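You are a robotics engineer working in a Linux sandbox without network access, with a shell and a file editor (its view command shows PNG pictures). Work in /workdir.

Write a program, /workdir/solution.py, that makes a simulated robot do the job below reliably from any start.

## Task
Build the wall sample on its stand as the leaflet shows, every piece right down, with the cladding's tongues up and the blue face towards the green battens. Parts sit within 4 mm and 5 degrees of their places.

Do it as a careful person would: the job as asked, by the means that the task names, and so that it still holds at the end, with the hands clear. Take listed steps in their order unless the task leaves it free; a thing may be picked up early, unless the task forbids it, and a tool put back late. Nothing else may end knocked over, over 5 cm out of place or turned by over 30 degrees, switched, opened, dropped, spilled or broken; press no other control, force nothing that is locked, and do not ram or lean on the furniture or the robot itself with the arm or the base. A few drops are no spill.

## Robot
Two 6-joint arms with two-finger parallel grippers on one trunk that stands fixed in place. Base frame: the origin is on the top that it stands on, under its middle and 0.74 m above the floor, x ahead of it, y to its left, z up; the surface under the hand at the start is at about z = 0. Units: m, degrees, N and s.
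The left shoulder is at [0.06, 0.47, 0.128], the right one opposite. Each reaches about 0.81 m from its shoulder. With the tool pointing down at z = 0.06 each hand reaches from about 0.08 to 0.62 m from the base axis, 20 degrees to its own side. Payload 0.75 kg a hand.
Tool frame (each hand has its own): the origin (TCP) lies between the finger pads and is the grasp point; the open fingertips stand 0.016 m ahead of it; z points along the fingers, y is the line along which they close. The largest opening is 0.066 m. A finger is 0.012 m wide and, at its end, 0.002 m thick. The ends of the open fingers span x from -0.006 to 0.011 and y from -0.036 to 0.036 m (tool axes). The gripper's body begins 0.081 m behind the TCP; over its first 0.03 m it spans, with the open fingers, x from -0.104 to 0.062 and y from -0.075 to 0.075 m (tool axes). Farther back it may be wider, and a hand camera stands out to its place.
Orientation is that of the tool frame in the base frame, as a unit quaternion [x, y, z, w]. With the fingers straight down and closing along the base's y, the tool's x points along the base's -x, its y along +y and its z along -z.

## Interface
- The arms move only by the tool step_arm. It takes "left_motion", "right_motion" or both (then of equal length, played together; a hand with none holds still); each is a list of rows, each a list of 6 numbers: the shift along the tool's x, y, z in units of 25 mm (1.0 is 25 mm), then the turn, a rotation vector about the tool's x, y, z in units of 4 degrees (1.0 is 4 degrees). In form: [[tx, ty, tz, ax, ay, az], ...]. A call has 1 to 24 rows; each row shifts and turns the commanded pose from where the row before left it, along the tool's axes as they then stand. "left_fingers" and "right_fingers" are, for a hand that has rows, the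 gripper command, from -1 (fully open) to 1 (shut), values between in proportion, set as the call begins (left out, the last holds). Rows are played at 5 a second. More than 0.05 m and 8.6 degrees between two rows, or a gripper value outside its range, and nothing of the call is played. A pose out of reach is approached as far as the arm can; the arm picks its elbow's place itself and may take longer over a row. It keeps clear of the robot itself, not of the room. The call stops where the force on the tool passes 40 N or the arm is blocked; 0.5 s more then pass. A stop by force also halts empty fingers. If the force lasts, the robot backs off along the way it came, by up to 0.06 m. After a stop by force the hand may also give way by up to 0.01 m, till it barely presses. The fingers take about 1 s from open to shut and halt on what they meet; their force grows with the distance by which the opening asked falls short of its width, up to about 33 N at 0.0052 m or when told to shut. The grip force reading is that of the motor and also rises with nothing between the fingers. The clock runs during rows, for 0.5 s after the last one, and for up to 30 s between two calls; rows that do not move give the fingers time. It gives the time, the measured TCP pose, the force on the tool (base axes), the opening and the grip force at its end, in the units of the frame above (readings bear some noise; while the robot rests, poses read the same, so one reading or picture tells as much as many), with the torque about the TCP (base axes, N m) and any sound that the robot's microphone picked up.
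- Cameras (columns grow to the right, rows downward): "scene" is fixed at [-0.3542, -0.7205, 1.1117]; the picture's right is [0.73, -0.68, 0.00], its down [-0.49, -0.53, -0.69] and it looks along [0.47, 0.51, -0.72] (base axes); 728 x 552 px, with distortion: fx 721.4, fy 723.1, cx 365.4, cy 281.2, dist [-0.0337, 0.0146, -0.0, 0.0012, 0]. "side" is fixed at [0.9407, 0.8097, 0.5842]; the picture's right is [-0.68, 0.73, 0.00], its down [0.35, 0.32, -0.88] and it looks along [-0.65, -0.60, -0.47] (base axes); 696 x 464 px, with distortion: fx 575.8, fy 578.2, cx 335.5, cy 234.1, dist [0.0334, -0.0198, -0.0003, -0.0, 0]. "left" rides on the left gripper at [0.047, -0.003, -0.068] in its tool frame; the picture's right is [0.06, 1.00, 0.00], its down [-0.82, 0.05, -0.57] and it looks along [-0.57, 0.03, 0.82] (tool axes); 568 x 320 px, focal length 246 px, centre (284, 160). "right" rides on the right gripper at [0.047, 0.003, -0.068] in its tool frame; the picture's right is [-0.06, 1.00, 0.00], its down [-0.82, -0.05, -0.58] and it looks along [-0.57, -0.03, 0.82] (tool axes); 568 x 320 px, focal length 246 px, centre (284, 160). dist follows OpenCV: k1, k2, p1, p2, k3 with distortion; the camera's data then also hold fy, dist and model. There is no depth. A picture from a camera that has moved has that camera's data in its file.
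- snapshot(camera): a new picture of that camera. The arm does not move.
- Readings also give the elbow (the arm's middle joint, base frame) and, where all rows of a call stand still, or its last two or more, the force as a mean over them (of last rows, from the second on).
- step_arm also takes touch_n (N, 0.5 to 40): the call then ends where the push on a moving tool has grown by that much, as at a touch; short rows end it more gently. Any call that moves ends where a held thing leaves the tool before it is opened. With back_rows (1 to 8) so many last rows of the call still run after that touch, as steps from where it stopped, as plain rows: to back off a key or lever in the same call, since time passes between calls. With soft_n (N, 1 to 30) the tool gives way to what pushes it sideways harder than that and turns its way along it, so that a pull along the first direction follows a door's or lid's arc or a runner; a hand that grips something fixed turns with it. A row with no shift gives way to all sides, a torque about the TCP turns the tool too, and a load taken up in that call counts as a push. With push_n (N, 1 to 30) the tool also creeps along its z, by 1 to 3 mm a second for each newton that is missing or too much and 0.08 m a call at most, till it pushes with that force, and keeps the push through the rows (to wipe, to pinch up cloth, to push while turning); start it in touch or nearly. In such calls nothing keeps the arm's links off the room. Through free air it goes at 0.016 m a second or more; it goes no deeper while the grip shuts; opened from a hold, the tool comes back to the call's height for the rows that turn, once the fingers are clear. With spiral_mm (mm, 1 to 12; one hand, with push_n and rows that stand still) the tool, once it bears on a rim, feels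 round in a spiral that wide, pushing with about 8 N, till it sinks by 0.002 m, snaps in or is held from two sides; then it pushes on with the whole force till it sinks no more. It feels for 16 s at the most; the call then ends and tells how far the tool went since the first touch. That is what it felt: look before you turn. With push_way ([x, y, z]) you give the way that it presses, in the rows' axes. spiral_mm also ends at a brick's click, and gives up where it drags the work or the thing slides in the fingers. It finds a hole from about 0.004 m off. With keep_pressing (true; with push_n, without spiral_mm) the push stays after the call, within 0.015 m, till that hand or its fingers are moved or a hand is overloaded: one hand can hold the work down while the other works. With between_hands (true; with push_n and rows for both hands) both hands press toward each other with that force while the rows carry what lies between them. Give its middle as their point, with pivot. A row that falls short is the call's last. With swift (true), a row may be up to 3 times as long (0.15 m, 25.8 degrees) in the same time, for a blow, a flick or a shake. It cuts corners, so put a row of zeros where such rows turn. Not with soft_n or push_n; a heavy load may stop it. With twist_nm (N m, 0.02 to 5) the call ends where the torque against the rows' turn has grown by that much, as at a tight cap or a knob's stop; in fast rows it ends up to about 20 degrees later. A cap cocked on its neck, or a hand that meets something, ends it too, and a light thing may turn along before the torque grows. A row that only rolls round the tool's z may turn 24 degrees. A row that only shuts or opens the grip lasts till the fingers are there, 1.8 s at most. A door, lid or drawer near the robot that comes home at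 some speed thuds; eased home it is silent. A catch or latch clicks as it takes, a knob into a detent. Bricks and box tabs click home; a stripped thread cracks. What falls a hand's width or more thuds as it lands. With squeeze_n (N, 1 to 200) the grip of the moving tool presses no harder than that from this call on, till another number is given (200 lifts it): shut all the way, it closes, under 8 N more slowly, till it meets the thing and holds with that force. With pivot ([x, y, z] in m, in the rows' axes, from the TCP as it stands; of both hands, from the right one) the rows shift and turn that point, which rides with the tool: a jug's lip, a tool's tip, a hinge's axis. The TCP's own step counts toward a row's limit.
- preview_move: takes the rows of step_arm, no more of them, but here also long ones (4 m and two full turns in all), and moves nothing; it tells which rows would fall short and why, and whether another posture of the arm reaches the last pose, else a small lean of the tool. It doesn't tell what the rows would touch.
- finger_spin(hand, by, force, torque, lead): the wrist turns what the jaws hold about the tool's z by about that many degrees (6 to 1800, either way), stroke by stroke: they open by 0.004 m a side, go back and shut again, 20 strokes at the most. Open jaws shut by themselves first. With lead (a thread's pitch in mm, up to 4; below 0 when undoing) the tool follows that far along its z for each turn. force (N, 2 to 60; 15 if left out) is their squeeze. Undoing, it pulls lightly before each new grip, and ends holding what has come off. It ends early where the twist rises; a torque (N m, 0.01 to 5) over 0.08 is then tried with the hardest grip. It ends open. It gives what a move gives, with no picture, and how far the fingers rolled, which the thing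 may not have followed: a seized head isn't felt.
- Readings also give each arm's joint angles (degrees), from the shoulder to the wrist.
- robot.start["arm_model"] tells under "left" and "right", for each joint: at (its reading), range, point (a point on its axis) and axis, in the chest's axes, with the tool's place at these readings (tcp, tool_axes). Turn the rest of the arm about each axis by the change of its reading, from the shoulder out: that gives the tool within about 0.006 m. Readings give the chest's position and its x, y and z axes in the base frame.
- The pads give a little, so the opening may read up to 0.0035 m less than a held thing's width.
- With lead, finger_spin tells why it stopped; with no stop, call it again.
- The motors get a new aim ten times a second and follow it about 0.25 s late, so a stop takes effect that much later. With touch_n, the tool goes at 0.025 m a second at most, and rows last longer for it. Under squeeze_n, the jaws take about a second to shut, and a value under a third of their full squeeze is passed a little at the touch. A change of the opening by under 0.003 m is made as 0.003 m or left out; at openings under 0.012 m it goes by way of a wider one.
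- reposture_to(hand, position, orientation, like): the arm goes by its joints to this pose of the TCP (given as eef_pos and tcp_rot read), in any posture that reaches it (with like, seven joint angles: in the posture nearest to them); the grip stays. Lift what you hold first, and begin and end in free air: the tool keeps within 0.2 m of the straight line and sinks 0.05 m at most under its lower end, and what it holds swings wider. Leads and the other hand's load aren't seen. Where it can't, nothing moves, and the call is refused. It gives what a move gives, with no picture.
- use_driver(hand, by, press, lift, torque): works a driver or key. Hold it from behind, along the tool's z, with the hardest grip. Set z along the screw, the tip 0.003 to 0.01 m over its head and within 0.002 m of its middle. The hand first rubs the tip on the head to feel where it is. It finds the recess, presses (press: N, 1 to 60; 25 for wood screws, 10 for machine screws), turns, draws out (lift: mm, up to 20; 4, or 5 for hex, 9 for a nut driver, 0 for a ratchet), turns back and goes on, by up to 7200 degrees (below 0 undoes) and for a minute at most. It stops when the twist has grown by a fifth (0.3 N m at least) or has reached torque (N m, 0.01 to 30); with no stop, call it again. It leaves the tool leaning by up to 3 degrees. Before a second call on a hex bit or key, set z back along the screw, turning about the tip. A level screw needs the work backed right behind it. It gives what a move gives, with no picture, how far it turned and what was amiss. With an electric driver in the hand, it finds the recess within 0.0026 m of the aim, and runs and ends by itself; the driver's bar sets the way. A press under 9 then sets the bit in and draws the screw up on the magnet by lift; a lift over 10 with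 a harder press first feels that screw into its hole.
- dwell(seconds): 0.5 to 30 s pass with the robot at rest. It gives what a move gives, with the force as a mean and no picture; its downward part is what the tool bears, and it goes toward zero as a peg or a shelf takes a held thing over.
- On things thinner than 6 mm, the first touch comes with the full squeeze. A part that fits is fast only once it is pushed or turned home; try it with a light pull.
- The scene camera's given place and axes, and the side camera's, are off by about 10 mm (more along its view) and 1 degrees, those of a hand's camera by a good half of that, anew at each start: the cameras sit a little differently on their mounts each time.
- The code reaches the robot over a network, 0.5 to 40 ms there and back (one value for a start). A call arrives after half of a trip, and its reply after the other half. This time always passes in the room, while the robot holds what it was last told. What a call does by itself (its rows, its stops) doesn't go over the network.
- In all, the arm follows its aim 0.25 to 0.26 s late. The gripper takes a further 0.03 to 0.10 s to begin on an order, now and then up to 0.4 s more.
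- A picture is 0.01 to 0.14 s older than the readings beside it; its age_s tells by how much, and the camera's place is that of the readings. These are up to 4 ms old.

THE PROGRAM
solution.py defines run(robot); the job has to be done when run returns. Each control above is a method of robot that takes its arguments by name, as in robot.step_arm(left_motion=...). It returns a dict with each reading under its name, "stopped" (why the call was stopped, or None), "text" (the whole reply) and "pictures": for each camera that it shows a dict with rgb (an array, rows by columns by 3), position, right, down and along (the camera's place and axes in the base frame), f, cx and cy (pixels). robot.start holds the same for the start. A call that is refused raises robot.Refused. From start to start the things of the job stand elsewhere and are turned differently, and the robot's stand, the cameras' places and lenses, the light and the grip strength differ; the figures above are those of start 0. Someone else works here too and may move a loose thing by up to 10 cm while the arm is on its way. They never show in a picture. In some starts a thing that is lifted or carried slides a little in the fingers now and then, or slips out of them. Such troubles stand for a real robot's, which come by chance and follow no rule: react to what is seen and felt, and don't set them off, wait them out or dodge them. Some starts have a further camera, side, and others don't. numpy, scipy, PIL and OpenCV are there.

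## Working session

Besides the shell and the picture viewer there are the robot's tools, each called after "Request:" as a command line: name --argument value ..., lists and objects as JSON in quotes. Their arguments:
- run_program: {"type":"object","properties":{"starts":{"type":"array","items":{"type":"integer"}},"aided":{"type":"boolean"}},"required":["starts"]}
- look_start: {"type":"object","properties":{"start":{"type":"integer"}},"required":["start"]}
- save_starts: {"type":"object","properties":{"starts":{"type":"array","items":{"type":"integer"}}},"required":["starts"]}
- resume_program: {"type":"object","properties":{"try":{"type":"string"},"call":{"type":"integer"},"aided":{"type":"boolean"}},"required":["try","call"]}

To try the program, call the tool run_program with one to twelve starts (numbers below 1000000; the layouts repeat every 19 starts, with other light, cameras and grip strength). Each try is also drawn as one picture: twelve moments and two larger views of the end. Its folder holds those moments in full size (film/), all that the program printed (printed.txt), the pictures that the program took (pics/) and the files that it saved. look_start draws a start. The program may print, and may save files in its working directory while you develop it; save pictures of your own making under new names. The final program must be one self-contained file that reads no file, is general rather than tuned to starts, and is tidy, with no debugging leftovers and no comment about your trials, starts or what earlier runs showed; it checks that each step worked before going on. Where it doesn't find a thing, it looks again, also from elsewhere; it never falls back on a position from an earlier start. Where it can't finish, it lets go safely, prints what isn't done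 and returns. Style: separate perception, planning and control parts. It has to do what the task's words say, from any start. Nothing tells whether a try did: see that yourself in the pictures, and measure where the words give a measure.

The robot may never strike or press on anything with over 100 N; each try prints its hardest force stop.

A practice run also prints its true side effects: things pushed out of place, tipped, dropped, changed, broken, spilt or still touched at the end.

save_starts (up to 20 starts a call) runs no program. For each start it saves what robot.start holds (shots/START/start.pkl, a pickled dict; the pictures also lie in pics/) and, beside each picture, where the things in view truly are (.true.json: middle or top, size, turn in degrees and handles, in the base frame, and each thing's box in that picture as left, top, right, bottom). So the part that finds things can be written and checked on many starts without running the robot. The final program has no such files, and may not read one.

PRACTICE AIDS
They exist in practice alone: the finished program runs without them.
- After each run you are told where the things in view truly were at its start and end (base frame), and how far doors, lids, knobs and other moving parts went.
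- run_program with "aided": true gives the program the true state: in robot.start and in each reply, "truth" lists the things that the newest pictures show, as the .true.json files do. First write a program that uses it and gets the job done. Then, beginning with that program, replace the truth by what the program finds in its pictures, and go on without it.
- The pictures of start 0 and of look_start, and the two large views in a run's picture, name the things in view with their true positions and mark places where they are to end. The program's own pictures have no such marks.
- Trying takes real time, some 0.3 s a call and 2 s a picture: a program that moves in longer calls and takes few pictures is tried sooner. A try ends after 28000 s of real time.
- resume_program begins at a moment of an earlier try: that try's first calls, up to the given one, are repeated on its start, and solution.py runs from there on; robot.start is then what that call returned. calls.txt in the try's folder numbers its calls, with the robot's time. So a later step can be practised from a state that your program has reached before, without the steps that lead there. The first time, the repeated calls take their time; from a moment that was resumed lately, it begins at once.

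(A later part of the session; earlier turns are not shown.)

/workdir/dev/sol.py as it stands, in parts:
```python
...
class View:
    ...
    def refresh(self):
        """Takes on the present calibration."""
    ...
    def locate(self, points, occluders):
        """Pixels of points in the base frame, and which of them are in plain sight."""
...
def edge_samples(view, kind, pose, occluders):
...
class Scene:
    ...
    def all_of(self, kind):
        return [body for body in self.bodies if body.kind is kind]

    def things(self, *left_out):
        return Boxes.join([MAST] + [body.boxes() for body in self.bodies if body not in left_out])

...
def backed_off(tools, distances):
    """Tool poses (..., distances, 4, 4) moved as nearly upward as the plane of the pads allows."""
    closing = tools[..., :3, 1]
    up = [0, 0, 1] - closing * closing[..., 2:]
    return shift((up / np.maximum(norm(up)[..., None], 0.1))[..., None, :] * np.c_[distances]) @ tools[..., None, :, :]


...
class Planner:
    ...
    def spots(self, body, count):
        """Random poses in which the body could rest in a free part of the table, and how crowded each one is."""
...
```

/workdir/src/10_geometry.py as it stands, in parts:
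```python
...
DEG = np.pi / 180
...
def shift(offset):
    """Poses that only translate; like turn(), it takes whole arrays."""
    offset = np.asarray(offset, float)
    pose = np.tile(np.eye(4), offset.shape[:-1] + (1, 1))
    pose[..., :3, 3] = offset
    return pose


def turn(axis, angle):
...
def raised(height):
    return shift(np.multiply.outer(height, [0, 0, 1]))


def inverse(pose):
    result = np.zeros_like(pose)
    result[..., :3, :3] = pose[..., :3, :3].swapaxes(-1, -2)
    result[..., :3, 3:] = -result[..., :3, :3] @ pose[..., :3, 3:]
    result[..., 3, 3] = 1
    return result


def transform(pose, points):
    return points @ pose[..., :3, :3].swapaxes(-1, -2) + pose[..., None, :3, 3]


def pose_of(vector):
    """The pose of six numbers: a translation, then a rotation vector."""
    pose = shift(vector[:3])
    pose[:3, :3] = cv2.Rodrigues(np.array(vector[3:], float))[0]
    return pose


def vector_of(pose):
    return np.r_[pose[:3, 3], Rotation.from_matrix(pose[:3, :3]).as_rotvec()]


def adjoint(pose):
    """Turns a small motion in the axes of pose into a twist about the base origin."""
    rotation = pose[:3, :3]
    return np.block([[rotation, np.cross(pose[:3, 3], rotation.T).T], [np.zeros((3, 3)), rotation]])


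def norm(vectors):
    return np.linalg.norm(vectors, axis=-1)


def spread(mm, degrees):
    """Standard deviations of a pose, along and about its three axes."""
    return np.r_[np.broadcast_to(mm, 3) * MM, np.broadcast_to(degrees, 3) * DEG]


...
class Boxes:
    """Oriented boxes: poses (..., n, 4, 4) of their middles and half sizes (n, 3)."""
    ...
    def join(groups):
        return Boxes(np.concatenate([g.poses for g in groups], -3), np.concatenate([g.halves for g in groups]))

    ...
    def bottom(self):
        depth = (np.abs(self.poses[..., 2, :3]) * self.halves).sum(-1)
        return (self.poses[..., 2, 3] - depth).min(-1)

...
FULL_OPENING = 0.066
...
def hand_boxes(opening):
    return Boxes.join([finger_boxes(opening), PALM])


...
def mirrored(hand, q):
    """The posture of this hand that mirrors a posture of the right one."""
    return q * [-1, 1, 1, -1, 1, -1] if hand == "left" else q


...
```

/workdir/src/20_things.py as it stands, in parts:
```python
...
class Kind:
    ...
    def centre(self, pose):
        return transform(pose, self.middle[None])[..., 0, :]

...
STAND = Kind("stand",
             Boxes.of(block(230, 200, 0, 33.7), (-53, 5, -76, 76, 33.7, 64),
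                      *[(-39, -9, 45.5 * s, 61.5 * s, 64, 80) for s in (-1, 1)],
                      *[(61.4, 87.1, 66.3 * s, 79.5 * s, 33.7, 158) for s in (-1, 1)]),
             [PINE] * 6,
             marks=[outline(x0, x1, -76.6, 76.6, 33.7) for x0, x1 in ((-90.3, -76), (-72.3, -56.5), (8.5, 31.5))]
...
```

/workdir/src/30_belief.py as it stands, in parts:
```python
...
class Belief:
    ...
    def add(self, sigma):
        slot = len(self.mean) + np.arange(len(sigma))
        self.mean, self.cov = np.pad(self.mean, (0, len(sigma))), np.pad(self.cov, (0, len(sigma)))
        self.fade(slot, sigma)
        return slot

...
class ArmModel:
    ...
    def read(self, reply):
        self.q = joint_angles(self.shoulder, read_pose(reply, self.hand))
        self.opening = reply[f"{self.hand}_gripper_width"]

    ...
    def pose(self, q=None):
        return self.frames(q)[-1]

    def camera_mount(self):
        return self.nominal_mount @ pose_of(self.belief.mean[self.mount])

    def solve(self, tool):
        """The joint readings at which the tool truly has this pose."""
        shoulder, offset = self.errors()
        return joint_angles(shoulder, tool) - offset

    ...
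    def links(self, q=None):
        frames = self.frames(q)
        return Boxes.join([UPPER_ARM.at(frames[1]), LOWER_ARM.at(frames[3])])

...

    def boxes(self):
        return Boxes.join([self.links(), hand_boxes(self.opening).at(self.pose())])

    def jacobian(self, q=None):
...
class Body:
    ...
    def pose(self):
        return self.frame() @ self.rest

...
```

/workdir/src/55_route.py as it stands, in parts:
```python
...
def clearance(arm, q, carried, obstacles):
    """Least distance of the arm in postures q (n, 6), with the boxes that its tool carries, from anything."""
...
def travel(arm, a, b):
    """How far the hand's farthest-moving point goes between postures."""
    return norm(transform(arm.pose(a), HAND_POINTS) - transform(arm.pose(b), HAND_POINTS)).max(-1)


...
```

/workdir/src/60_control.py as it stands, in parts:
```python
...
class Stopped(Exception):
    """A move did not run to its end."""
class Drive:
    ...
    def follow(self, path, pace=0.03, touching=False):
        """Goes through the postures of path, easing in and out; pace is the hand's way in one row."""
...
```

```bash
cd /workdir && cat src/50_plan.py src/55_route.py src/60_control.py; cat dev/x_survey.py dev/rec.py dev/off.py build.py; cat tmp/p1.py tmp/p2.py tmp/p3.py tmp/s4.py tmp/s2.py
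```

```text
# ======================================================================================
# Planning
# ======================================================================================

@dataclass
class Place:
    """Where a part goes, and the stops on its way there, in the stand's axes and in millimetres.

    From the height `guided` down the stand holds it, so it can be let go there if the hand has no room lower.
    """
    kind: Kind
    stops: list
    guided: float = 0

    def pose(self):
        return shift(np.multiply(self.stops[-1], MM))

    def ways(self):
        """(cost, stops in metres) for the whole way and for those that end early."""
        x, y, z = self.stops[-1]
        early = [(8 + (height - z) / 8, [*self.stops[:-1], (x, y, height)]) for height in range(z + 10, self.guided + 1, 12)]
        return [(cost, np.multiply(stops, MM)) for cost, stops in [(0, self.stops), *early]]


# In the order of the leaflet's steps.
WALL = [Place(PLASTER, [(-82.4, 0, 62), (-82.4, 0, 39), (-82.4, 0, 12)], 22),
        Place(STRAND, [(-38, 0, 100), (-64, 0, 72), (-64.5, 0, 39), (-64.5, 0, 12)], 22),
        *[Place(CLADDING, [(74.2, 0, 182), (74.2, 0, 163), (74.2, 0, z)], 120) for z in (34, 72, 110)],
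        *[Place(BATTEN, [(26, y, 84), (47.5, y, 39), (47.5, y, 12)], 22) for y in (-44.7, 44.7)],
        Place(FIBRE, [(0, 0, 100), (20, 0, 70), (20, 0, 39), (20, 0, 12)], 22),
        Place(INSULATION, [(-24, 0, 203), (-24, 0, 189), (-24, 0, 70), (-24, 0, 64)]),
        *[Place(STUD, [(-24, y * side, z) for y, z in ((60, 203), (60, 189), (60, 92), (53.5, 87), (53.5, 64))]) for side in (-1, 1)],
        Place(PLATE, [(-24, 0, 235), (-24, 0, 217), (-24, 0, 184)])]

TILTS = np.array([0] + [tilt * side for tilt in (7, 14, 21, 30, 45, 60, 75, 90) for side in (-1, 1)]) * DEG
CLOSING = {X: turn(Z, np.pi / 2) @ UPSIDE_DOWN, Y: UPSIDE_DOWN, Z: turn(X, np.pi / 2)}
APPROACH = np.array([0, 0.015, 0.035, 0.06])
REGRASP_COST = 5.0


@dataclass
class Grasps:
    """Ways to hold a thing: tool poses in its axes, the widths between the pads, and how poor each hold is."""
    tools: np.ndarray
    widths: np.ndarray
    costs: np.ndarray

    def __getitem__(self, which):
        return Grasps(self.tools[which], self.widths[which], self.costs[which])


@cache
def grasps_of(kind):
    rows = []
    for order, (axis, width, points) in enumerate(kind.grips):
        tilts = np.arange(0, 360, 15) * DEG if axis == Z else TILTS
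        for rank, point in enumerate(points):
            tools = (shift(np.multiply(point, MM)) @ CLOSING[axis] @ turn(Y, tilts)[:, None] @ [UPRIGHT, HALF_TURN]).reshape(-1, 4, 4)
            free = hand_boxes((width + 4) * MM).at(tools).gap(kind.boxes) > 0.0015
            rows += [(tool, width * MM, 0.3 * order + 0.8 * rank / len(points)) for tool in tools[free]]
    return Grasps(*map(np.array, zip(*rows)))


def pick_opening(width):
    return min(width + 0.016, FULL_OPENING)


def release_opening(width):
    return min(width + 0.007, FULL_OPENING)


def backed_off(tools, distances):
    """Tool poses (..., distances, 4, 4) moved as nearly upward as the plane of the pads allows."""
    closing = tools[..., :3, 1]
    up = [0, 0, 1] - closing * closing[..., 2:]
    return shift((up / np.maximum(norm(up)[..., None], 0.1))[..., None, :] * np.c_[distances]) @ tools[..., None, :, :]


def swivelled(tools, angle):
    return shift(tools[..., :3, 3]) @ turn(Z, angle) @ shift(-tools[..., :3, 3]) @ tools


def posture_costs(arm, ways):
    """How awkward each way (..., steps, 4, 4) of the tool is for the arm; infinite where it is out of reach."""
    q = arm.solve(ways)
    slack = arm.slack(q).min(-1)
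    lean = np.arccos(np.clip(-ways[..., 0, 2, 2], -1, 1))
    cost = 2 * np.exp(-np.maximum(slack, 0) / (5 * DEG)) + (lean / (45 * DEG)) ** 2
    smooth = np.abs(np.diff(q, axis=-2)).max((-1, -2)) < 35 * DEG
    return np.where((slack > DEG) & smooth & (np.abs(ways[..., 0, 2, 1]) < 0.45) & (lean < 100 * DEG), cost, np.inf)


def way_costs(arm, ways, openings, obstacles, least=0.001):
    """posture_costs for ways (n, steps, 4, 4), raised for tight spots and infinite where the hand would touch."""
    costs = posture_costs(arm, ways)
    for opening in np.unique(openings[np.isfinite(costs)]):
        which = np.isfinite(costs) & (openings == opening)
        gaps = clearance(arm, arm.solve(ways[which]).reshape(-1, 6), hand_boxes(opening), obstacles)
        gaps = gaps.reshape(which.sum(), -1).min(1)
        costs[which] += np.where(gaps > least, 6 / (1 + np.exp(gaps / 0.002)) + 2 * np.exp(-gaps / 0.008), np.inf)
    return costs


def hold_costs(kind, poses, grasps):
    """Rises with the torque that the thing's weight has about the closing axis."""
    tools = poses @ grasps.tools
    lever = np.cross(kind.centre(poses) - tools[..., :3, 3], tools[..., :3, 1])[..., 2]
    return (lever * kind.volume / 7e-6) ** 2


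@dataclass
class Move:
    """One hand's part of a transfer: how it takes the body and, unless that goes to the wall, where it sets it down."""
    cost: float
    arm: ArmModel
    body: Body
    twin: np.ndarray
    grasp: np.ndarray
    width: float
    swivel: float
    spot: np.ndarray = None

    def tool(self):
        return swivelled(self.body.pose() @ self.twin @ self.grasp, self.swivel)

    def opening(self):
        return FULL_OPENING if self.swivel else pick_opening(self.width)


class Planner:
    """Finds which hand takes a part and how, by way of the table where one hold cannot do both ends."""

    def __init__(self, scene):
        self.scene = scene

    def next_move(self, place, bodies):
        """The first move of the best plan that brings one of these bodies to the place, or None."""
        grasps = grasps_of(place.kind)
        ends = {arm: self.insertions(arm, place, grasps, bodies).min(0) for arm in self.scene.arms.values()}
        for swivels, least in (((0,), 0.001), ((0,), -0.005), ((15, -15, 27, -27, 38, -38), 0.001)):
            picks = [(pick, index) for body in bodies for arm in ends
                     for pick, index in self.picks(arm, body, grasps, np.multiply(swivels, DEG), least)]
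            moves = [replace(pick, cost=pick.cost + ends[pick.arm][index]) for pick, index in picks]
            best = min(moves, key=lambda move: move.cost, default=None)
            if picks and best.cost > 2 * REGRASP_COST:
                moves += [move for body in bodies for move in self.regrasps([p for p, _ in picks if p.body is body], ends)]
                best = min(moves, key=lambda move: move.cost)
            if picks and np.isfinite(best.cost):
                return best
        return None

    def insertions(self, arm, place, grasps, bodies, least=0.001):
        """The cost of each way to the place (rows) with each grasp (columns)."""
        stand, obstacles = self.scene.all_of(STAND)[0].pose(), self.scene.things(*bodies)
        openings, rows = np.array([release_opening(width) for width in grasps.widths]), []
        for cost, stops in place.ways():
            legs = [stand @ shift(np.linspace(a, b, int(norm(b - a) / 0.02) + 2)) for a, b in zip(stops, stops[1:])]
            tools = np.concatenate(legs)[::-1] @ grasps.tools[:, None]
            costs = cost + way_costs(arm, tools, openings, obstacles, least)
            costs[~np.isfinite(posture_costs(arm, backed_off(tools[:, 0], APPROACH[:3])))] = np.inf
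            rows.append(costs + np.minimum(posture_costs(arm, backed_off(tools[:, -1], [0, 0.04, 0.08])), 3))
        return np.array(rows) + grasps.costs + hold_costs(place.kind, stand @ place.pose(), grasps)

    def picks(self, arm, body, grasps, swivels, least):
        """(move, index of its grasp) for each way in which the arm can take the body from where it lies."""
        obstacles = self.scene.things(body)
        for twin in body.kind.twins:
            pose = body.pose() @ twin
            for swivel in swivels:
                ways = backed_off(swivelled(pose @ grasps.tools, swivel), APPROACH)
                openings = np.array([FULL_OPENING if swivel else pick_opening(w) for w in grasps.widths])
                costs = way_costs(arm, ways, openings, Boxes.join([obstacles, body.boxes()]) if swivel else obstacles, least)
                costs += hold_costs(body.kind, pose, grasps) + abs(swivel) / (12 * DEG)
                for index in np.flatnonzero(np.isfinite(costs)):
                    held = body.kind.boxes.at(ways[index, 0] @ inverse(grasps.tools[index]))
                    if not swivel or held.gap(obstacles) > 0.005:
                        yield Move(costs[index], arm, body, twin, grasps.tools[index], grasps.widths[index], swivel), index

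    def spots(self, body, count):
        """Random poses in which the body could rest in a free part of the table, and how crowded each one is."""
        kind, rng = body.kind, self.scene.rng
        rests = [rest @ twin for rest in kind.rests for twin in kind.twins if kind not in SHEETS or rest is kind.rests[0]]
        places = np.c_[rng.uniform(0.1, 0.56, count), rng.uniform(-0.55, 0.55, count), np.zeros(count)]
        poses = shift(places) @ turn(Z, rng.uniform(0, 2 * np.pi, count)) @ np.array(rests)[rng.integers(len(rests), size=count)]
        room = kind.boxes.at(poses).gap(Boxes.join([self.scene.things(body), *[a.foot() for a in self.scene.arms.values()]]))
        inland = np.array([cv2.pointPolygonTest(self.scene.table, place[:2], True) for place in places])
        free = (room > 0.018) & (inland > 0.09)
        return poses[free], 4 * np.exp(-room[free] / 0.025)

    def regrasps(self, picks, ends):
        """Moves to the table from where one more move reaches the wall; failing that, ones that stand the body up."""
        if not picks:
            return
        body, obstacles = picks[0].body, self.scene.things(picks[0].body)
        kind, grasps = body.kind, grasps_of(body.kind)
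        spots, crowding = self.spots(body, 2500)
        picks = sorted(picks, key=lambda pick: pick.cost)
        picks = picks[:20] + picks[20::1 + len(picks) // 40]
        finals = [(arm, twin, index) for arm, costs in ends.items() for index in np.argsort(costs)[:16]
                  if np.isfinite(costs[index]) for twin in kind.twins]

        def costs_at(arm, poses, grasp, width, checked):
            ways = backed_off(poses @ grasp, APPROACH if checked else APPROACH[[0, -1]])
            reach = way_costs(arm, ways, np.full(len(ways), pick_opening(width)), obstacles, 0.003) if checked else posture_costs(arm, ways)
            return reach + hold_costs(kind, poses, Grasps(grasp, width, 0))

        for checked in (False, True):
            down = np.array([pick.cost + costs_at(pick.arm, spots, pick.grasp, pick.width, checked) for pick in picks])
            onward = np.min([ends[arm][i] + costs_at(arm, spots @ twin, grasps.tools[i], grasps.widths[i], checked)
                             for arm, twin, i in finals] + [np.full(len(spots), np.inf)], 0)
            stepping_stone = 40 + 10 * (np.abs(spots[:, 2, 2]) < 0.5) + 40 * norm(spots[:, :2, 3] - [0.35, 0])
            total = down.min(0) + np.minimum(onward, stepping_stone) + crowding + REGRASP_COST * (2 if kind in SHEETS else 1)
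            best = np.argsort(total)[:60]
            spots, crowding = spots[best], crowding[best]
        if len(best):
            yield replace(picks[down[:, best[0]].argmin()], cost=total[best[0]], spot=spots[0])


# ---- Routes --------------------------------------------------------------------------

HAND_POINTS = np.array([[0, 0, 0.016], [-0.1, 0, -0.1], [0, 0.075, -0.08], [0, -0.075, -0.08]])


def clearance(arm, q, carried, obstacles):
    """Least distance of the arm in postures q (n, 6), with the boxes that its tool carries, from anything."""
    frames = arm.frames(q)
    placed = carried.at(frames[-1])
    least = np.minimum.reduce([placed.bottom(), placed.gap(Boxes.join([obstacles, arm.foot()])),
                               arm.links(q).gap(obstacles)])
    outer = carried[carried.poses[:, 2, 3] > -0.15]
    folded = np.minimum(outer.at(inverse(frames[1]) @ frames[-1]).gap(UPPER_ARM, 0.03) - 0.012,
                        outer.at(inverse(frames[3]) @ frames[-1]).gap(LOWER_ARM, 0.03) - 0.004)
    return np.where(folded < 0, np.minimum(least, folded), least)


def travel(arm, a, b):
    """How far the hand's farthest-moving point goes between postures."""
    return norm(transform(arm.pose(a), HAND_POINTS) - transform(arm.pose(b), HAND_POINTS)).max(-1)


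def route(arm, start, goal, carried, obstacles, rng, floor=0.0):
    """Postures that lead from start to goal in straight joint moves, as high and wide of things as can be.

    The clearance that is asked for tapers to what the two ends themselves have.
    """
    ends = np.array([start, goal])
    end_gap = clearance(arm, ends, carried, obstacles)
    end_height = carried.at(arm.pose(ends)).bottom()
    count = 90
    vias = start + np.clip(rng.uniform(-0.4, 1.4, (count, 1)), 0, 1) * (goal - start)
    change = rng.normal([0, -18, 0, 0, 0, 0], [9, 16, 14, 8, 6, 8], (count, 6)) * DEG * rng.uniform(0.15, 1.3, (count, 1))
    change[:, 4] -= change[:, 1] + change[:, 2]
    vias = np.clip(vias + change, *arm.range)

    for margin, height, taper in ((0.04, 0.2, 0.25), (0.03, 0, 0.2), (0.018, 0, 0.1), (0.01, 0, 0.03)):
        def free(q):
            away = travel(arm, q[:, None], ends)
            high = carried.at(arm.pose(q)).bottom() >= np.minimum(max(height, floor), (end_height + 2 * taper * away).min(1)) - 0.004
            return high & (clearance(arm, q, carried, obstacles) >= np.minimum(margin, (end_gap + taper * away).min(1)) - 0.002)

        def open_between(a, b):
            steps = int(norm((b - a) * [0.6, 0.6, 0.45, 0.3, 0.3, 0.12]) / margin * 1.5) + 4
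            return free(np.linspace(a, b, steps)).all()

        if open_between(start, goal):
            return ends[1:]
        path = search_graph(np.r_[ends, vias[free(vias)]], open_between)
        if path is not None:
            return path
    return None


def search_graph(nodes, open_between):
    """Shortest way from node 0 to node 1; edges are tested only when a way would use them."""
    cost = norm((nodes[:, None] - nodes) * [1, 1, 0.8, 0.5, 0.5, 0.3]) + 0.1
    tested = set()
    for _ in range(120):
        before = dijkstra(cost, indices=0, return_predecessors=True)[1]
        if before[1] < 0:
            break
        way = [1]
        while way[0] != 0:
            way.insert(0, before[way[0]])
        for a, b in zip(way, way[1:]):
            if (a, b) not in tested and not open_between(nodes[a], nodes[b]):
                cost[a, b] = cost[b, a] = 0
                break
            tested.add((a, b))
        else:
            return nodes[way[1:]]
    return None


# ======================================================================================
# Control
# ======================================================================================

class Stopped(Exception):
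    """A move did not run to its end."""


class Drive:
    """Moves one arm so that its joints read what is asked, in spite of their friction.

    Each joint trails its command by a play that opposes its last motion, and the command itself
    carries a bias. Both are learnt from where the joints come to rest.
    """

    PLAY = np.array([0.18, 0.5, 0.42, 0.22, 0.18, 0.15]) * DEG
    ROW_UNITS = np.r_[[0.025] * 3, [4 * DEG] * 3]

    def __init__(self, robot, arm):
        self.robot, self.arm = robot, arm
        self.aim = read_pose(robot.start, arm.hand)
        self.play, self.lag = self.PLAY.copy(), np.zeros(6)
        self.doubt = np.tile(np.diag([0.5 * DEG, 0.1 * DEG]) ** 2, (6, 1, 1))

    def step(self, rows, **options):
        hand = self.arm.hand
        reply = self.robot.step_arm(**{f"{hand}_motion": rows}, **options)
        self.arm.read(reply)
        if reply["stopped"] or "out of reach" in reply["text"]:
            self.aim, self.lag = read_pose(reply, hand), np.zeros(6)
            self.doubt[:, 0, 0] += DEG ** 2
            raise Stopped(f"the {hand} arm stopped: {reply['stopped'] or 'out of reach'}")

    def follow(self, path, pace=0.03, touching=False):
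        """Goes through the postures of path, easing in and out; pace is the hand's way in one row."""
        start = self.arm.q
        path = np.array([start, *path])
        legs = np.maximum(travel(self.arm, path[:-1], path[1:]), np.abs(np.diff(path, axis=0)).max(1) * 0.3)
        along = np.r_[0, np.cumsum(legs + 1e-6)]
        speeds = np.ones(int(along[-1] / pace) + 3)
        speeds[[0, -1]], speeds[-2] = 0.4, 0.7
        postures = np.stack([np.interp(np.cumsum(speeds) / speeds.sum() * along[-1], along, joint) for joint in path.T], 1)
        rows = []
        for before, posture in zip([start, *postures], postures):
            self.lag = np.clip(self.lag + (posture - before) / (0.06 * DEG), -1, 1)
            command = posture + self.play * self.lag
            rows += self.rows_to(link_frames(self.arm.shoulder, command)[-1])
        rows.append([0.0] * 6)
        for first in range(0, len(rows), 24):
            self.step(rows[first:first + 24])
        if not touching:
            self.learn(command, start, along[-1])

    def rows_to(self, aim):
        motion = vector_of(inverse(self.aim) @ aim)
        count = int(max(norm(motion[:3]) / 0.048, norm(motion[3:]) / (8.3 * DEG))) + 1
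        part = pose_of(np.r_[0, 0, 0, motion[3:] / count])[:3, :3]
        self.aim = aim
        return [(np.r_[motion[:3] @ np.linalg.matrix_power(part, i), motion[3:]] / count / self.ROW_UNITS).tolist()
                for i in range(count)]

    def learn(self, command, start, distance):
        trail = command - self.arm.q
        sliding = (self.arm.q - start) * self.lag > 0.15 * DEG
        self.lag = np.where(sliding, self.lag, np.clip(trail / self.play, -1, 1))
        self.doubt[:, 0, 0] += (0.03 * DEG) ** 2 + (1.5 * DEG * min(distance, 0.4)) ** 2
        slope = np.c_[np.ones(6), self.lag]
        gain = (self.doubt @ slope[..., None])[..., 0]
        gain /= ((gain * slope).sum(1) + (0.1 * DEG) ** 2)[:, None]
        gain[np.abs(self.lag) < 1] = 0
        bias, more_play = (gain * (trail - self.play * self.lag)[:, None]).T
        self.doubt -= gain[..., None] @ slope[:, None] @ self.doubt
        self.play = np.clip(self.play + more_play, 0.3 * self.PLAY, 2.5 * self.PLAY)
        self.aim = link_frames(self.arm.shoulder, command - bias)[-1]

    def fingers(self, opening):
        command = float(np.clip(1 - 2 * opening / FULL_OPENING, -1, 1))
        self.step([[0.0] * 6], **{f"{self.arm.hand}_fingers": command})


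import sys;sys.path.insert(0,'/workdir/dev')
from rec import Recorder
PARK=np.array([-20,-35,95,0,115,0])*DEG
SURVEY=np.array([[-32, 0, 66, 41, 120, 99], [-35, -39, 96, -22, 105, -98], [-23, 1, 52, -13, 118, -99], [-15, -11, 78, -1, 117, -81], [9, 8, 55, 14, 112, -84],  [45, 19, 41, 14, 119, -83], [58, -25, 94, -16, 108, -48], [68, -38, 88, 24, 105, 65], [71, -21, 72, 26, 105, 90], [66, -18, 88, -18, 111, 90], [70, 2, 59, 3, 98, 99],[51, 20, 44, 39, 96, 93], [52, -10, 77, 3, 118, 88], [28, -3, 73, -14, 117, 82]])*DEG
def run(robot):
    robot=Recorder(robot);np.set_printoptions(suppress=True,precision=2,linewidth=200)
    B=Belief();A={h:ArmModel(robot.start,h,B) for h in HANDS};D={h:Drive(robot,A[h]) for h in HANDS};rng=np.random.default_rng(0)
    def go(h,q):
        o=A[[x for x in HANDS if x!=h][0]]
        path=route(A[h],A[h].q,q,hand_boxes(.066),Boxes.join([MAST,o.boxes(),o.foot()]),rng,0.29)
        try:
            for p in path: D[h].follow([p],0.035)
        except Stopped as e: print(e,q/DEG,A[h].q/DEG)
    try:
        for h in HANDS:
            D[h].follow([A[h].q+np.array([0,-14,0,0,0,0])*DEG]);go(h,mirrored(h,PARK))
        for h in HANDS:
            E=[]
            for q in SURVEY:
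                q=mirrored(h,q);go(h,q);robot.snapshot(camera=h);E.append((A[h].q-q)/DEG)
            go(h,mirrored(h,PARK));print(h,'rms',np.sqrt(np.square(E).mean(0)),'play',D[h].play/DEG)
    finally: robot.save()
import pickle,time
class Recorder:
    def __init__(s,robot): s.robot=robot;s.start=robot.start;s.Refused=robot.Refused;s.log=[];s.t0=time.time()
    def __getattr__(s,name):
        def call(**k):
            r=getattr(s.robot,name)(**k);s.log.append((name,k,r));return r
        return call
    def save(s):
        pickle.dump(dict(start=s.start,log=s.log),open('log.pkl','wb'));print('real',round(time.time()-s.t0),'calls',len(s.log))
"""offline helpers"""
import sys,glob,pickle,time,os;sys.path[:0]=['/workdir/dev','/workdir/tmp']
os.environ.setdefault('OMP_NUM_THREADS','1');os.environ.setdefault('OPENBLAS_NUM_THREADS','1')
os.system('cd /workdir; cat src/*.py > dev/sol.py')
from sol import *
import sol
from mont import mont
np.set_printoptions(suppress=True,precision=2,linewidth=220)
KIND={'sample stand':STAND,'plasterboard piece':PLASTER,'strand board piece':STRAND,'fibre board piece':FIBRE,'treated batten':BATTEN,'tenoned stud':STUD,'insulation block':INSULATION,'top plate':PLATE,'cladding board':CLADDING,'leaflet':LEAFLET}
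STARTS=[s for s in range(19) if s!=7]
def survey_log(s): return pickle.load(open(glob.glob(f'/workdir/runs/01[012]_start{s}/log.pkl')[0],'rb'))
def truths(D):
    T={}
    for r in [D['start']]+[l[2] for l in D['log']]:
        for t in r.get('truth',[]): T[(t['name'],tuple(t['centre']))]=t
    return [t for t in T.values() if t['name'] in KIND]
def true_pose(t):
    k=KIND[t['name']];c=np.array(t['centre']);R=turn(Z,t['yaw']*DEG)
    if t['tilt']==0: return shift([c[0],c[1],t['foot_top_z'][0]])@R
    if k is STRAND: return shift(c)@R@turn(Y,t['tilt']*DEG)@shift(-k.middle)
    return None
def make_views(D,arms):
    V=[]
    for name,k,r in D['log']:
        if name=='snapshot':
            h=k['camera'];V.append(View(r['pictures'][h],arms[h],arms[HANDS[h=='left']]))
        else:
            for a in arms.values(): a.read(r)
    return V
def draw(view,items,k=1.0,gamma=.75):
    """items: (kind,pose)"""
    o=cv2.resize((255*view.image[...,::-1].clip(0,1)**gamma*(.6+.4*view.usable[...,None])).astype(np.uint8),None,fx=k,fy=k,interpolation=cv2.INTER_CUBIC)
    for i,(kind,pose) in enumerate(items):
        S=edge_samples(view,kind,pose,Boxes.join([MAST]+[a.boxes.at(b) for j,(a,b) in enumerate(items) if j!=i]))
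        if not len(S.weight): continue
        m=nearest_peaks(*edge_peaks(view.image,S,4),np.zeros(len(S.weight)),1.)[1]
        for u,h,w in zip(S.pixels,S.along,m):
            cv2.line(o,tuple((((u-h*.6)+.5)*k*16-8).astype(int)),tuple((((u+h*.6)+.5)*k*16-8).astype(int)),(0,255,0) if w>.25 else (0,0,255),1,cv2.LINE_AA,4)
    return o
import glob,sys
extra=[a for a in sys.argv[1:]]
s=''.join(open(f).read() for f in sorted(glob.glob('/workdir/src/*.py')))
open('/workdir/dev/sol.py','w').write(s.rstrip()+'\n')
open('/workdir/solution.py','w').write(s.rstrip()+'\n'+''.join('\n\n'+open(f).read() for f in extra))
from s4 import *
def work(s):
    S=load(s);P=Planner(S);st=S.all_of(STAND)[0];done=[];out=f'{s}: ';t0=time.time()
    for pl in WALL:
        bodies=[b for b in S.all_of(pl.kind) if b not in done];txt=pl.kind.name[:2]
        for n in range(4):
            m=P.next_move(pl,bodies)
            if m is None: txt+=' NONE!!!';b=bodies[0];break
            b=m.body;bodies=[b];lean=np.arccos(-m.tool()[2,2])/DEG
            txt+=f" {m.arm.hand[0].upper()}{m.width/MM:.0f}@{lean:.0f}{f'~{m.swivel/DEG:.0f}' if m.swivel else ''}={m.cost:.0f}"
            if m.spot is None: break
            b.put(m.spot,FLAT)
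        b.put(st.pose()@pl.pose(),FLAT,st);done.append(b);out+=txt+', '
    return out+f'{time.time()-t0:.0f}s'
if __name__=='__main__':
    from multiprocessing import Pool
    for o in Pool(2).imap(work,list(map(int,sys.argv[1:])) or STARTS,1): print(o,flush=True)
from s4 import *
def work(s):
    S=load(s);P=Planner(S);st=S.all_of(STAND)[0];done=[];v=vector_of(st.pose());out=f'{s:2} ({v[0]:.2f},{v[1]:5.2f},{v[5]/DEG:4.0f}) '
    for pl in WALL:
        bodies=[b for b in S.all_of(pl.kind) if b not in done];g=grasps_of(pl.kind);txt=pl.kind.name[:2]+' '
        for a in S.arms.values():
            c=P.insertions(a,pl,g,bodies);i,j=np.unravel_index(c.argmin(),c.shape)
            txt+=f"{c[i,j]:2.0f}{' abcdefgh'[i]}" if np.isfinite(c[i,j]) else ' - '
        b=bodies[0];b.put(st.pose()@pl.pose(),FLAT,st);done.append(b);out+=txt+'|'
    return out
from multiprocessing import Pool
for o in Pool(2).imap(work,STARTS): print(o)
from s4 import *
S=load(1);st=S.all_of(STAND)[0].pose();a=S.arms['right'];done=[]
for pl in WALL[:10]:
    b=[b for b in S.all_of(pl.kind) if b not in done][0];b.put(st@pl.pose(),FLAT);done.append(b)
for ax in (X,Y):
  for t in (-30,-14,0,14,30):
        W=st@shift(WALL[10].ways()[0][1])@shift([0,0,.142])@CLOSING[ax]@turn(Y,t*DEG);q=a.solve(W)
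        print(ax,t,(q[0]/DEG).round(),(q[-1]/DEG).round(),posture_costs(a,W[None]),(clearance(a,q,hand_boxes(.03),S.things())/MM).round())
import sys;sys.path[:0]=['/workdir/dev','/workdir/tmp']
from off import *
def load(s):
    S=pickle.load(open(f'/workdir/tmp/scene{s}.pkl','rb'));K={k.name:k for k in (*KIND.values(),RACK)}
    for b in S.bodies: b.kind=K[b.kind.name]
    S.missing=[K[k.name] for k in S.missing]
    return S
if __name__=='__main__':
  ims=[]
  for s in (5,11):
    D=survey_log(s);S=load(s);V=make_views(D,S.arms);vol=Volume(V)
    t=[t for t in truths(D) if t['name']=='leaflet'][0];print(t)
    for c,p in vol.candidates(LEAFLET,LEAFLET.rests[0],S.table,S.rng): print(round(c,2),vector_of(p)[[0,1,2,5]]/[MM,MM,MM,DEG])
    ims+=[((np.vstack([np.hstack([vol.solid[WHITE,l][100:][::-1,::-1]*.5+.5,1-vol.empty[l][100:][::-1,::-1]]) for l in (1,6,10)]).clip(0,1))[...,None]*[255,255,255]).astype(np.uint8)]
    ims+=[draw(v,[(b.kind,b.pose()) for b in S.bodies]) for v in [V[i] for i in ((3,9,12) if s==5 else (24,25,27))]]
  mont(ims,'tmp/a.png',2)
import sys;sys.path[:0]=['/workdir/dev','/workdir/tmp']
from off import *
def work(s):
    D=survey_log(s);t0=time.time();S=Scene(D['start']);V=make_views(D,S.arms);log=[]
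    m0=S.fit
    def m(v,k,*a):
        r=m0(v,k,*a);log.append((r[0],k,r[1]));return r
    S.fit=m
    S.calibrate(V);t1=time.time();S.search(V);out=f'{s} {time.time()-t0:.0f}s miss {[k.name for k in S.missing]} '
    T=truths(D);st=[t for t in T if t['name']=='sample stand'][0];C=S.all_of(STAND)[0].pose()@inverse(true_pose(st))
    for b in S.bodies:
        p=inverse(C)@b.pose();cc=b.kind.centre(p)
        good=max([x for x,k,q in log if k is b.kind and norm(k.centre(q)-b.kind.centre(b.pose()))<.03]+[0])
        if b.kind is RACK: out+=f'rack {good:.2f}, ';continue
        t=min([t for t in T if KIND[t['name']] is b.kind],key=lambda t:norm(cc[:2]-np.array(t['centre'][:2])));q=true_pose(t)
        e=min([vector_of(inverse(q@shift(b.kind.middle))@p@tw@shift(b.kind.middle)) for tw in b.kind.twins],key=norm) if q is not None else None
        if e is None: out+=f'{b.kind.name[:4]} lying z {b.boxes().bottom()/MM:.0f} {b.boxes().top()/MM:.0f}, '
        elif norm(e[:3])>4*MM or norm(e[3:])>2.5*DEG or 0<good<.33 and b.kind.grips: out+=f"{b.kind.name[:4]} {good:.2f} {(e/spread(1,1)).round().astype(int)}, "
    del S.fit
    for v in V: v.image=None
    pickle.dump(S,open(f'/workdir/tmp/scene{s}.pkl','wb'))
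    return out
if __name__=='__main__':
    from multiprocessing import Pool
    for o in Pool(2).imap(work,list(map(int,sys.argv[1:])) or STARTS,1): print(o,flush=True)
```

View /workdir/start0/pics/000_scene.png

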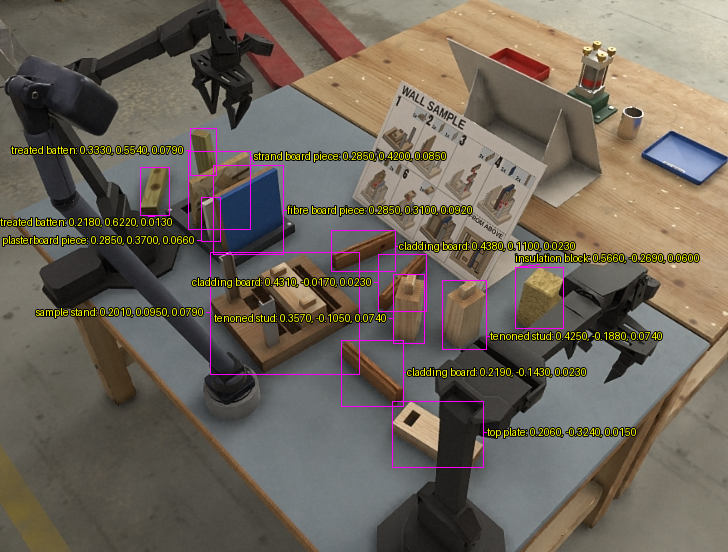

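```bash
cd /workdir && time python3 tmp/p1.py
```

```text
0: pl L12@7=8, st L15@11=1, cl L19@30=27, cl L19@30=23, cl R19@7=14 L19@45=7, ba L38@14=2, ba L38@45=15 L38@14=4, fi L22@14=2, in R58@14=11 L60@7=5, st L30@30=3, st R30@45=6, to R58@45=10, 29s
1: pl L12@0=59 L12@60=19 R12@7=1, st L15@0=58 L15@45=18 R15@0=2, cl R19@0=20, cl R19@0=15, cl R19@7=6, ba L38@30=3, ba L25@0=25 L38@45=10, fi L22@21=57 L22@45=19 R22@14=4, in R60@14=2, st R16@30=3, st R45@7=13 R16@45=8, to R58@0=5, 59s
2: pl L12@0=9, st L15@10=1, cl L19@21=4, cl R19@7=8 L19@14=2, cl R19@7=8 L19@7=2, ba L38@0=1, ba L38@0=2, fi L22@14=1, in R58@7=9 L60@21=4, st L16@21=2, st R30@45=7, to R58@14=16 L58@14=5, 37s
3: pl L12@7=1, st L15@7=2, cl R19@14=4, cl R19@0=3, cl R19@30=6, ba L38@21=3, ba L38@34=9, fi L22@0=4, in R60@14=9 L60@30=3, st R16@45=7, st R16@45=6, to R58@45=17 L58@76=7, 22s
4: pl L12@7=3, st L15@30=17 R15@30=5, cl R19@14=3, cl R19@7=1, cl R19@7=1, ba L38@30=5, ba L38@30=7, fi L22@14=56 L22@60=18 R22@7=3, in R60@0=6, st R30@45=8, st R16@30=3, to R58@0=7, 23s
5: pl L12@0=9, st L15@8=1, cl L19@7=5, cl R19@21=7, cl R19@21=7, ba L38@0=3, ba L38@7=1, fi L22@0=1, in R60@0=8 L60@21=2, st L16@14=4, st L16@30=3, to R58@0=14 L58@0=4, 26s
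6: pl L12@14=9, st L15@10=1, cl L19@21=5, cl L19@14=4, cl L19@31=5, ba L38@0=1, ba L38@21=3, fi L22@7=1, in R60@14=8 L60@14=3, st R16@60=8, st R58@21=11 L30@14=5, to R58@0=13 L58@0=4, 29s
8: pl L12@0=15 L12@21=4, st L15@30=6, cl L19@30=11 L19@14=2, cl R19@14=53 L19@30=10 L19@7=1, cl R19@21=54 L19@30=6, ba L38@30=3, ba L38@45=13 L38@14=2, fi L22@14=4, in R60@21=5, st R16@45=6, st R16@45=5, to R58@21=9, 54s
9: pl L12@7=1, st L15@14=3, cl R19@14=3, cl R19@0=2, cl R19@0=3, ba L38@14=4, ba L38@21=2, fi L22@0=4, in R60@14=52 R60@14=10 L60@30=3, st R16@45=6, st L16@45=5, to R58@21=19 L58@69=8, 25s
10: pl L12@1=1, st L15@7=2, cl R19@21=4, cl R19@14=3, cl R19@14=3, ba L38@14=2, ba L38@14=2, fi L22@0=4, in R60@0=11 L60@45=6, st L16@30=4, st L16@45=5, to R58@14=20 L58@76=7, 22s
11: pl L12@0=3, st L15@30=17 R15@0=4, cl R19@14=3, cl R19@7=2, cl NONE!!!, ba L25@30=15 R25@7=8, ba L38@30=6, fi L22@30=16 R22@7=2, in R60@14=3, st R30@60=9, st R16@30=3, to R58@0=6, 24s
12: pl L12@1=9, st L15@8=1, cl L19@14=3, cl L19@0=2, cl R19@0=8 L19@7=2, ba L38@14=2, ba L38@7=1, fi L22@7=1, in R60@7=7 L60@14=2, st L16@60=8, st L30@45=7, to R58@7=15 L58@7=5, 28s
13: pl L12@14=4, st L15@0=60 L15@60=24 R15@30=6, cl R19@14=5, cl R19@0=2, cl R19@30~15=5, ba L38@30=6, ba L38@45=8, fi L22@7=60 L22@60=23 R22@21=2, in R60@14=5, st L16@45=6, st R45@30=14 R16@30=5, to R58@0=6, 30s
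14: pl L12@1=20 L12@60=9, st L15@45=5, cl R19@30=9, cl R19@21=6, cl R19@45~27=11, ba L38@0=4, ba L25@30=10 L38@0=2, fi L22@14=2, in R60@60=15 L60@14=5, st L30@30=5, st R45@14=9 L30@30=3, to R58@45=14 L58@45=5, 35s
15: pl L12@4=7, st L15@10=1, cl L19@21=4, cl R19@21=9 L19@14=2, cl R19@21=8 L19@7=2, ba L38@7=1, ba L38@0=1, fi L22@14=1, in R60@45=9, st L16@60=6, st R16@45=7, to NONE!!!, 32s
16: pl L12@7=3, st L15@14=4, cl R19@14=3, cl R19@7=2, cl R19@7=2, ba L38@7=10 R38@30=4, ba L38@21=3, fi L22@14=17 R22@7=5, in R60@14=5, st R16@45=6, st R16@45=6, to R58@7=8, 23s
17: pl L12@0=9, st L15@10=1, cl L19@30=7, cl R19@0=9 L19@7=2, cl R19@30=6, ba L38@0=1, ba L38@14=3, fi L22@14=1, in R58@7=11 L60@14=6, st L16@30=5, st R58@30=12 L30@21=5, to R58@0=14 L58@7=5, 33s
18: pl L12@1=22 L12@75=11, st L15@45=11, cl R19@14=3, cl R19@7=1, cl R19@30=3, ba L25@21=9 R38@0=2, ba L38@0=5, fi L22@30=5, in R60@7=5, st R30@21=3, st R30@21=6, to R58@7=6, 37s
real	4m49.841s
user	8m36.764s
sys	0m39.727s
```

```bash
cd /workdir
python3 - <<'EOF'
import re
p='/workdir/src/55_route.py'
s=open(p).read()
a=s.index('def route(');b=s.index('def search_graph')
new='''def rise(arm, tool, carried, obstacles, wanted):
    """How far the tool has to back off for the wanted clearance, or for the most that is within reach."""
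    distances = np.arange(0, 0.2, 0.005)
    q = arm.solve(backed_off(tool, distances))
    gaps = np.minimum(clearance(arm, q, carried, obstacles), wanted)
    slack, jump = arm.slack(q), np.abs(np.diff(q, axis=0, prepend=q[:1])).max(1)
    passable = (slack > min(slack[0], DEG) - 0.1 * DEG) & (gaps > min(gaps[0], 0.003) - 0.004) & (jump < 12 * DEG)
    return distances[np.argmax(np.where(np.logical_and.accumulate(passable), gaps + 1e-3 * distances * (gaps < wanted), -1))]


def postures_between(arm, start, goal, rng, count=80):
    """Random postures along the way, most of them raised."""
    vias = start + np.clip(rng.uniform(-0.4, 1.4, (count, 1)), 0, 1) * (goal - start)
    change = rng.normal([0, -18, 0, 0, 0, 0], [9, 16, 14, 8, 6, 8], (count, 6)) * DEG * rng.uniform(0.15, 1.3, (count, 1))
    change[:, 4] -= change[:, 1] + change[:, 2]
    return np.clip(vias + change, *arm.range)


def postures_near(arm, q, rng, count=400):
    """Random postures that lead out of a tight spot, mostly upward and within the plane of the pads."""
    size = rng.uniform(0.3, 1.5, (count, 1))
    motions = rng.normal(0, spread([90, 15, 20], [10, 18, 6]) * size)
    near = arm.solve(raised(size[:, 0] * rng.uniform(0, 0.14, count)) @ arm.pose(q) @ [pose_of(motion) for motion in motions])
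    return near[(arm.slack(near) > 0) & (np.abs(near - q).max(1) < 70 * DEG)][:count // 4]


def route(arm, start, goal, carried, obstacles, rng, floor=0.0):
    """Postures that lead from start to goal in straight joint moves, as high and wide of things as can be.

    The clearance that is asked for tapers to what the two ends themselves have.
    """
    ends = np.array([start, goal])
    end_gap = clearance(arm, ends, carried, obstacles)
    end_height = carried.at(arm.pose(ends)).bottom()
    for margin, height, taper in ((0.04, 0.2, 0.2), (0.03, 0, 0.12), (0.02, 0, 0.06), (0.014, 0, 0.03), (0.009, 0, 0.01)):
        def free(q):
            away = travel(arm, q[:, None], ends)
            high = carried.at(arm.pose(q)).bottom() >= np.minimum(max(height, floor), (end_height + 2 * taper * away).min(1)) - 0.004
            return high & (clearance(arm, q, carried, obstacles) >= np.minimum(margin, (end_gap + taper * away).min(1)) - 0.002)

        def open_between(a, b):
            steps = int(norm((b - a) * [0.6, 0.6, 0.45, 0.3, 0.3, 0.12]) / margin * 1.5) + 4
            return free(np.linspace(a, b, steps)).all()

        if open_between(start, goal):
            return ends[1:]
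        nodes = np.concatenate([postures_between(arm, start, goal, rng), *[postures_near(arm, end, rng) for end in ends]])
        nodes = np.r_[ends, nodes[free(nodes)]]
        cost = norm((nodes[:, None] - nodes) * [1, 1, 0.8, 0.5, 0.5, 0.3]) + 0.1
        for index, end in enumerate(ends):
            lines = end + np.array([0.05, 0.12, 0.25, 0.45, 0.7])[:, None, None] * (nodes - end)
            blocked = ~free(lines.reshape(-1, 6)).reshape(len(lines), -1).all(0)
            cost[index, blocked] = cost[blocked, index] = 0
        way = shortest_way(cost, lambda a, b: open_between(nodes[a], nodes[b]))
        if way is not None:
            return nodes[way[1:]]
    return None


'''
tail='''def shortest_way(cost, is_open):
    """The nodes from 0 to 1 in a graph whose edges are tested only when a way would use them."""
    tested = set()
    for _ in range(200):
        before = dijkstra(cost, indices=0, return_predecessors=True)[1]
        if before[1] < 0:
            break
        way = [1]
        while way[0] != 0:
            way.insert(0, before[way[0]])
        for a, b in zip(way, way[1:]):
            if (a, b) not in tested and not is_open(a, b):
                cost[a, b] = cost[b, a] = 0
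                break
            tested.add((a, b))
        else:
            return way
    return None


'''
open(p,'w').write(s[:a]+new+tail)

p='/workdir/src/30_belief.py'
s=open(p).read()
s=s.replace('''    def boxes(self):
        return Boxes.join([self.links(), hand_boxes(self.opening).at(self.pose())])
''','''    def boxes(self, q=None):
        return Boxes.join([self.links(q), hand_boxes(self.opening).at(self.pose(q))])
''')
s=s.replace('''    def boxes(self):
        return self.kind.solid.at(self.pose())
''','''    def on_carrier(self):
        return inverse(self.carrier.pose()) @ self.pose()

    def boxes(self):
        return self.kind.solid.at(self.pose())
''')
open(p,'w').write(s)
EOF
cat > src/57_view.py <<'EOF'
# ---- Viewpoints ----------------------------------------------------------------------

# Postures of the right arm, mirrored for the left: out of the way, and looking over the table from all sides.
PARKED = np.array([-20, -35, 95, 0, 115, 0]) * DEG
SURVEY = np.array([[-32, 0, 66, 41, 120, 99], [-35, -39, 96, -22, 105, -98], [-23, 1, 52, -13, 118, -99],
                   [-15, -11, 78, -1, 117, -81], [9, 8, 55, 14, 112, -84], [45, 19, 41, 14, 119, -83],
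                   [58, -25, 94, -16, 108, -48], [68, -38, 88, 24, 105, 65], [71, -21, 72, 26, 105, 90],
                   [66, -18, 88, -18, 111, 90], [70, 2, 59, 3, 98, 99], [51, 20, 44, 39, 96, 93],
                   [52, -10, 77, 3, 118, 88], [28, -3, 73, -14, 117, 82]]) * DEG
SURVEY_HEIGHT = 0.29


def imagined(view, q):
    """The view as it would be in another posture, without its picture."""
    other = copy(view)
    other.q = q
    other.refresh()
    return other


def survey_near(views, spots, things, count):
    """(arm, posture) for those survey postures that show most of the table around these spots."""
    points = (np.array(spots)[:, None] * [1, 1, 0] + np.mgrid[-0.1:0.11:0.05, -0.1:0.11:0.05, 0.03:1].reshape(3, -1).T).reshape(-1, 3)
    options = [imagined(view, q) for view in views for q in mirrored(view.arm.hand, SURVEY)]
    merit = [(view.locate(points, things)[1] / norm(points - view.camera[:3, 3])).sum() for view in options]
    return [(options[i].arm, options[i].q) for i in sorted(np.argsort(merit)[-count:])]


def postures_facing(arm, target, obstacles, rng, count=3000):
    """Random postures, clear of the obstacles, in which the arm's camera faces the target; the nearest come first."""
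    distance = np.sort(rng.uniform(0.2, 0.6, count))
    azimuth, pitch, roll = rng.uniform([-180, 95, -180], [180, 170, 180], (count, 3)).T * DEG
    cameras = shift(target) @ turn(Z, azimuth) @ turn(Y, pitch) @ raised(-distance) @ turn(Z, roll) @ turn(X, -8 * DEG)
    q = arm.solve(cameras @ inverse(arm.camera_mount()))
    q = q[(arm.slack(q) > 3 * DEG) & (np.abs(q[:, 3]) < 100 * DEG)]
    return q[(clearance(arm, q, hand_boxes(FULL_OPENING), obstacles) > 0.04) & (hand_boxes(FULL_OPENING).at(arm.pose(q)).bottom() > 0.16)]


def expected_error(view, part, pose, stand, occluders):
    """How uncertain the view would leave the underside of a part at this pose against the stand."""
    cov = np.zeros((6, 6))
    for kind, at, hidden_by in ((part, pose, stand.boxes()), (STAND, stand.pose(), part.boxes.at(pose))):
        samples = edge_samples(view, kind, at, Boxes.join([occluders, hidden_by]))
        axes = adjoint(inverse(pose) @ at)
        cov += axes @ np.linalg.inv(samples.slope.T * samples.weight @ samples.slope + np.diag(spread(3, 2) ** -2)) @ axes.T
    return np.sqrt(np.diag(cov) @ np.square([1, 1, 0.5, 0.04, 0.03, part.boxes.halves[0, Y]]))


def viewpoints(scene, view, body, pose, swept):
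    """Postures for the view's arm to watch the body arrive at pose, best first; swept is what the other arm takes up."""
    stand = scene.all_of(STAND)[0]
    target = (body.kind.centre(pose) + STAND.centre(stand.pose()) + [0, 0, 0.05]) / 2
    options = postures_facing(view.arm, target, Boxes.join([scene.things(), swept]), scene.rng)
    options = np.r_[options[:30], options[30::1 + len(options) // 30]]
    occluders = Boxes.join([scene.things(body, stand), swept])
    return options[np.argsort([expected_error(imagined(view, q), body.kind, pose, stand, occluders) for q in options])]


EOF
python3 - <<'EOF'
p='/workdir/src/60_control.py'
s=open(p).read()
s=s.replace('''class Stopped(Exception):
    """A move did not run to its end."""
''','''class Setback(Exception):
    """A step did not work, and has to be planned afresh."""
''').replace('raise Stopped(','raise Setback(')
s=s.replace('''    def fingers(self, opening):''','''    def glide(self, tool, pace=0.015, touching=False):
        """Moves the tool along a straight line."""
        start = self.arm.pose()
        motion = vector_of(inverse(start) @ tool)
        shares = np.linspace(0, 1, int(norm(motion[:3]) / 0.015) + 2)[1:]
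        path = self.arm.solve(start @ [pose_of(motion * share) for share in shares])
        if self.arm.slack(path).min() < min(self.arm.slack(self.arm.q), 0) - 1.5 * DEG:
            raise Setback(f"the {self.arm.hand} arm does not reach")
        self.follow(path, pace, touching)

    def miss(self, tool, points):
        """How far points that ride with the tool are from where this pose would have them."""
        return transform(self.arm.pose(), points) - transform(tool, points)

    def settle(self, tool, points, tolerance):
        """Corrects until points that ride with the tool are this near their places, as seen from above."""
        for _ in range(4):
            if norm(self.miss(tool, points) * [1, 1, 0.3]).max() < tolerance:
                break
            self.glide(tool)

    def press(self, tool, firmness):
        """Lowers the tool past this pose until it is held back by firmness (a distance), then eases off."""
        for extra in (0.001, 0.004, 0.007):
            goal = raised(-firmness - extra) @ tool
            self.glide(goal, touching=True)
            if self.arm.pose()[2, 3] - goal[2, 3] > firmness:
                break
        self.lag[:] = 0
        self.follow([self.arm.q], touching=True)

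    def fingers(self, opening):''')
open(p,'w').write(s)
EOF
```

```text
(no output)
```

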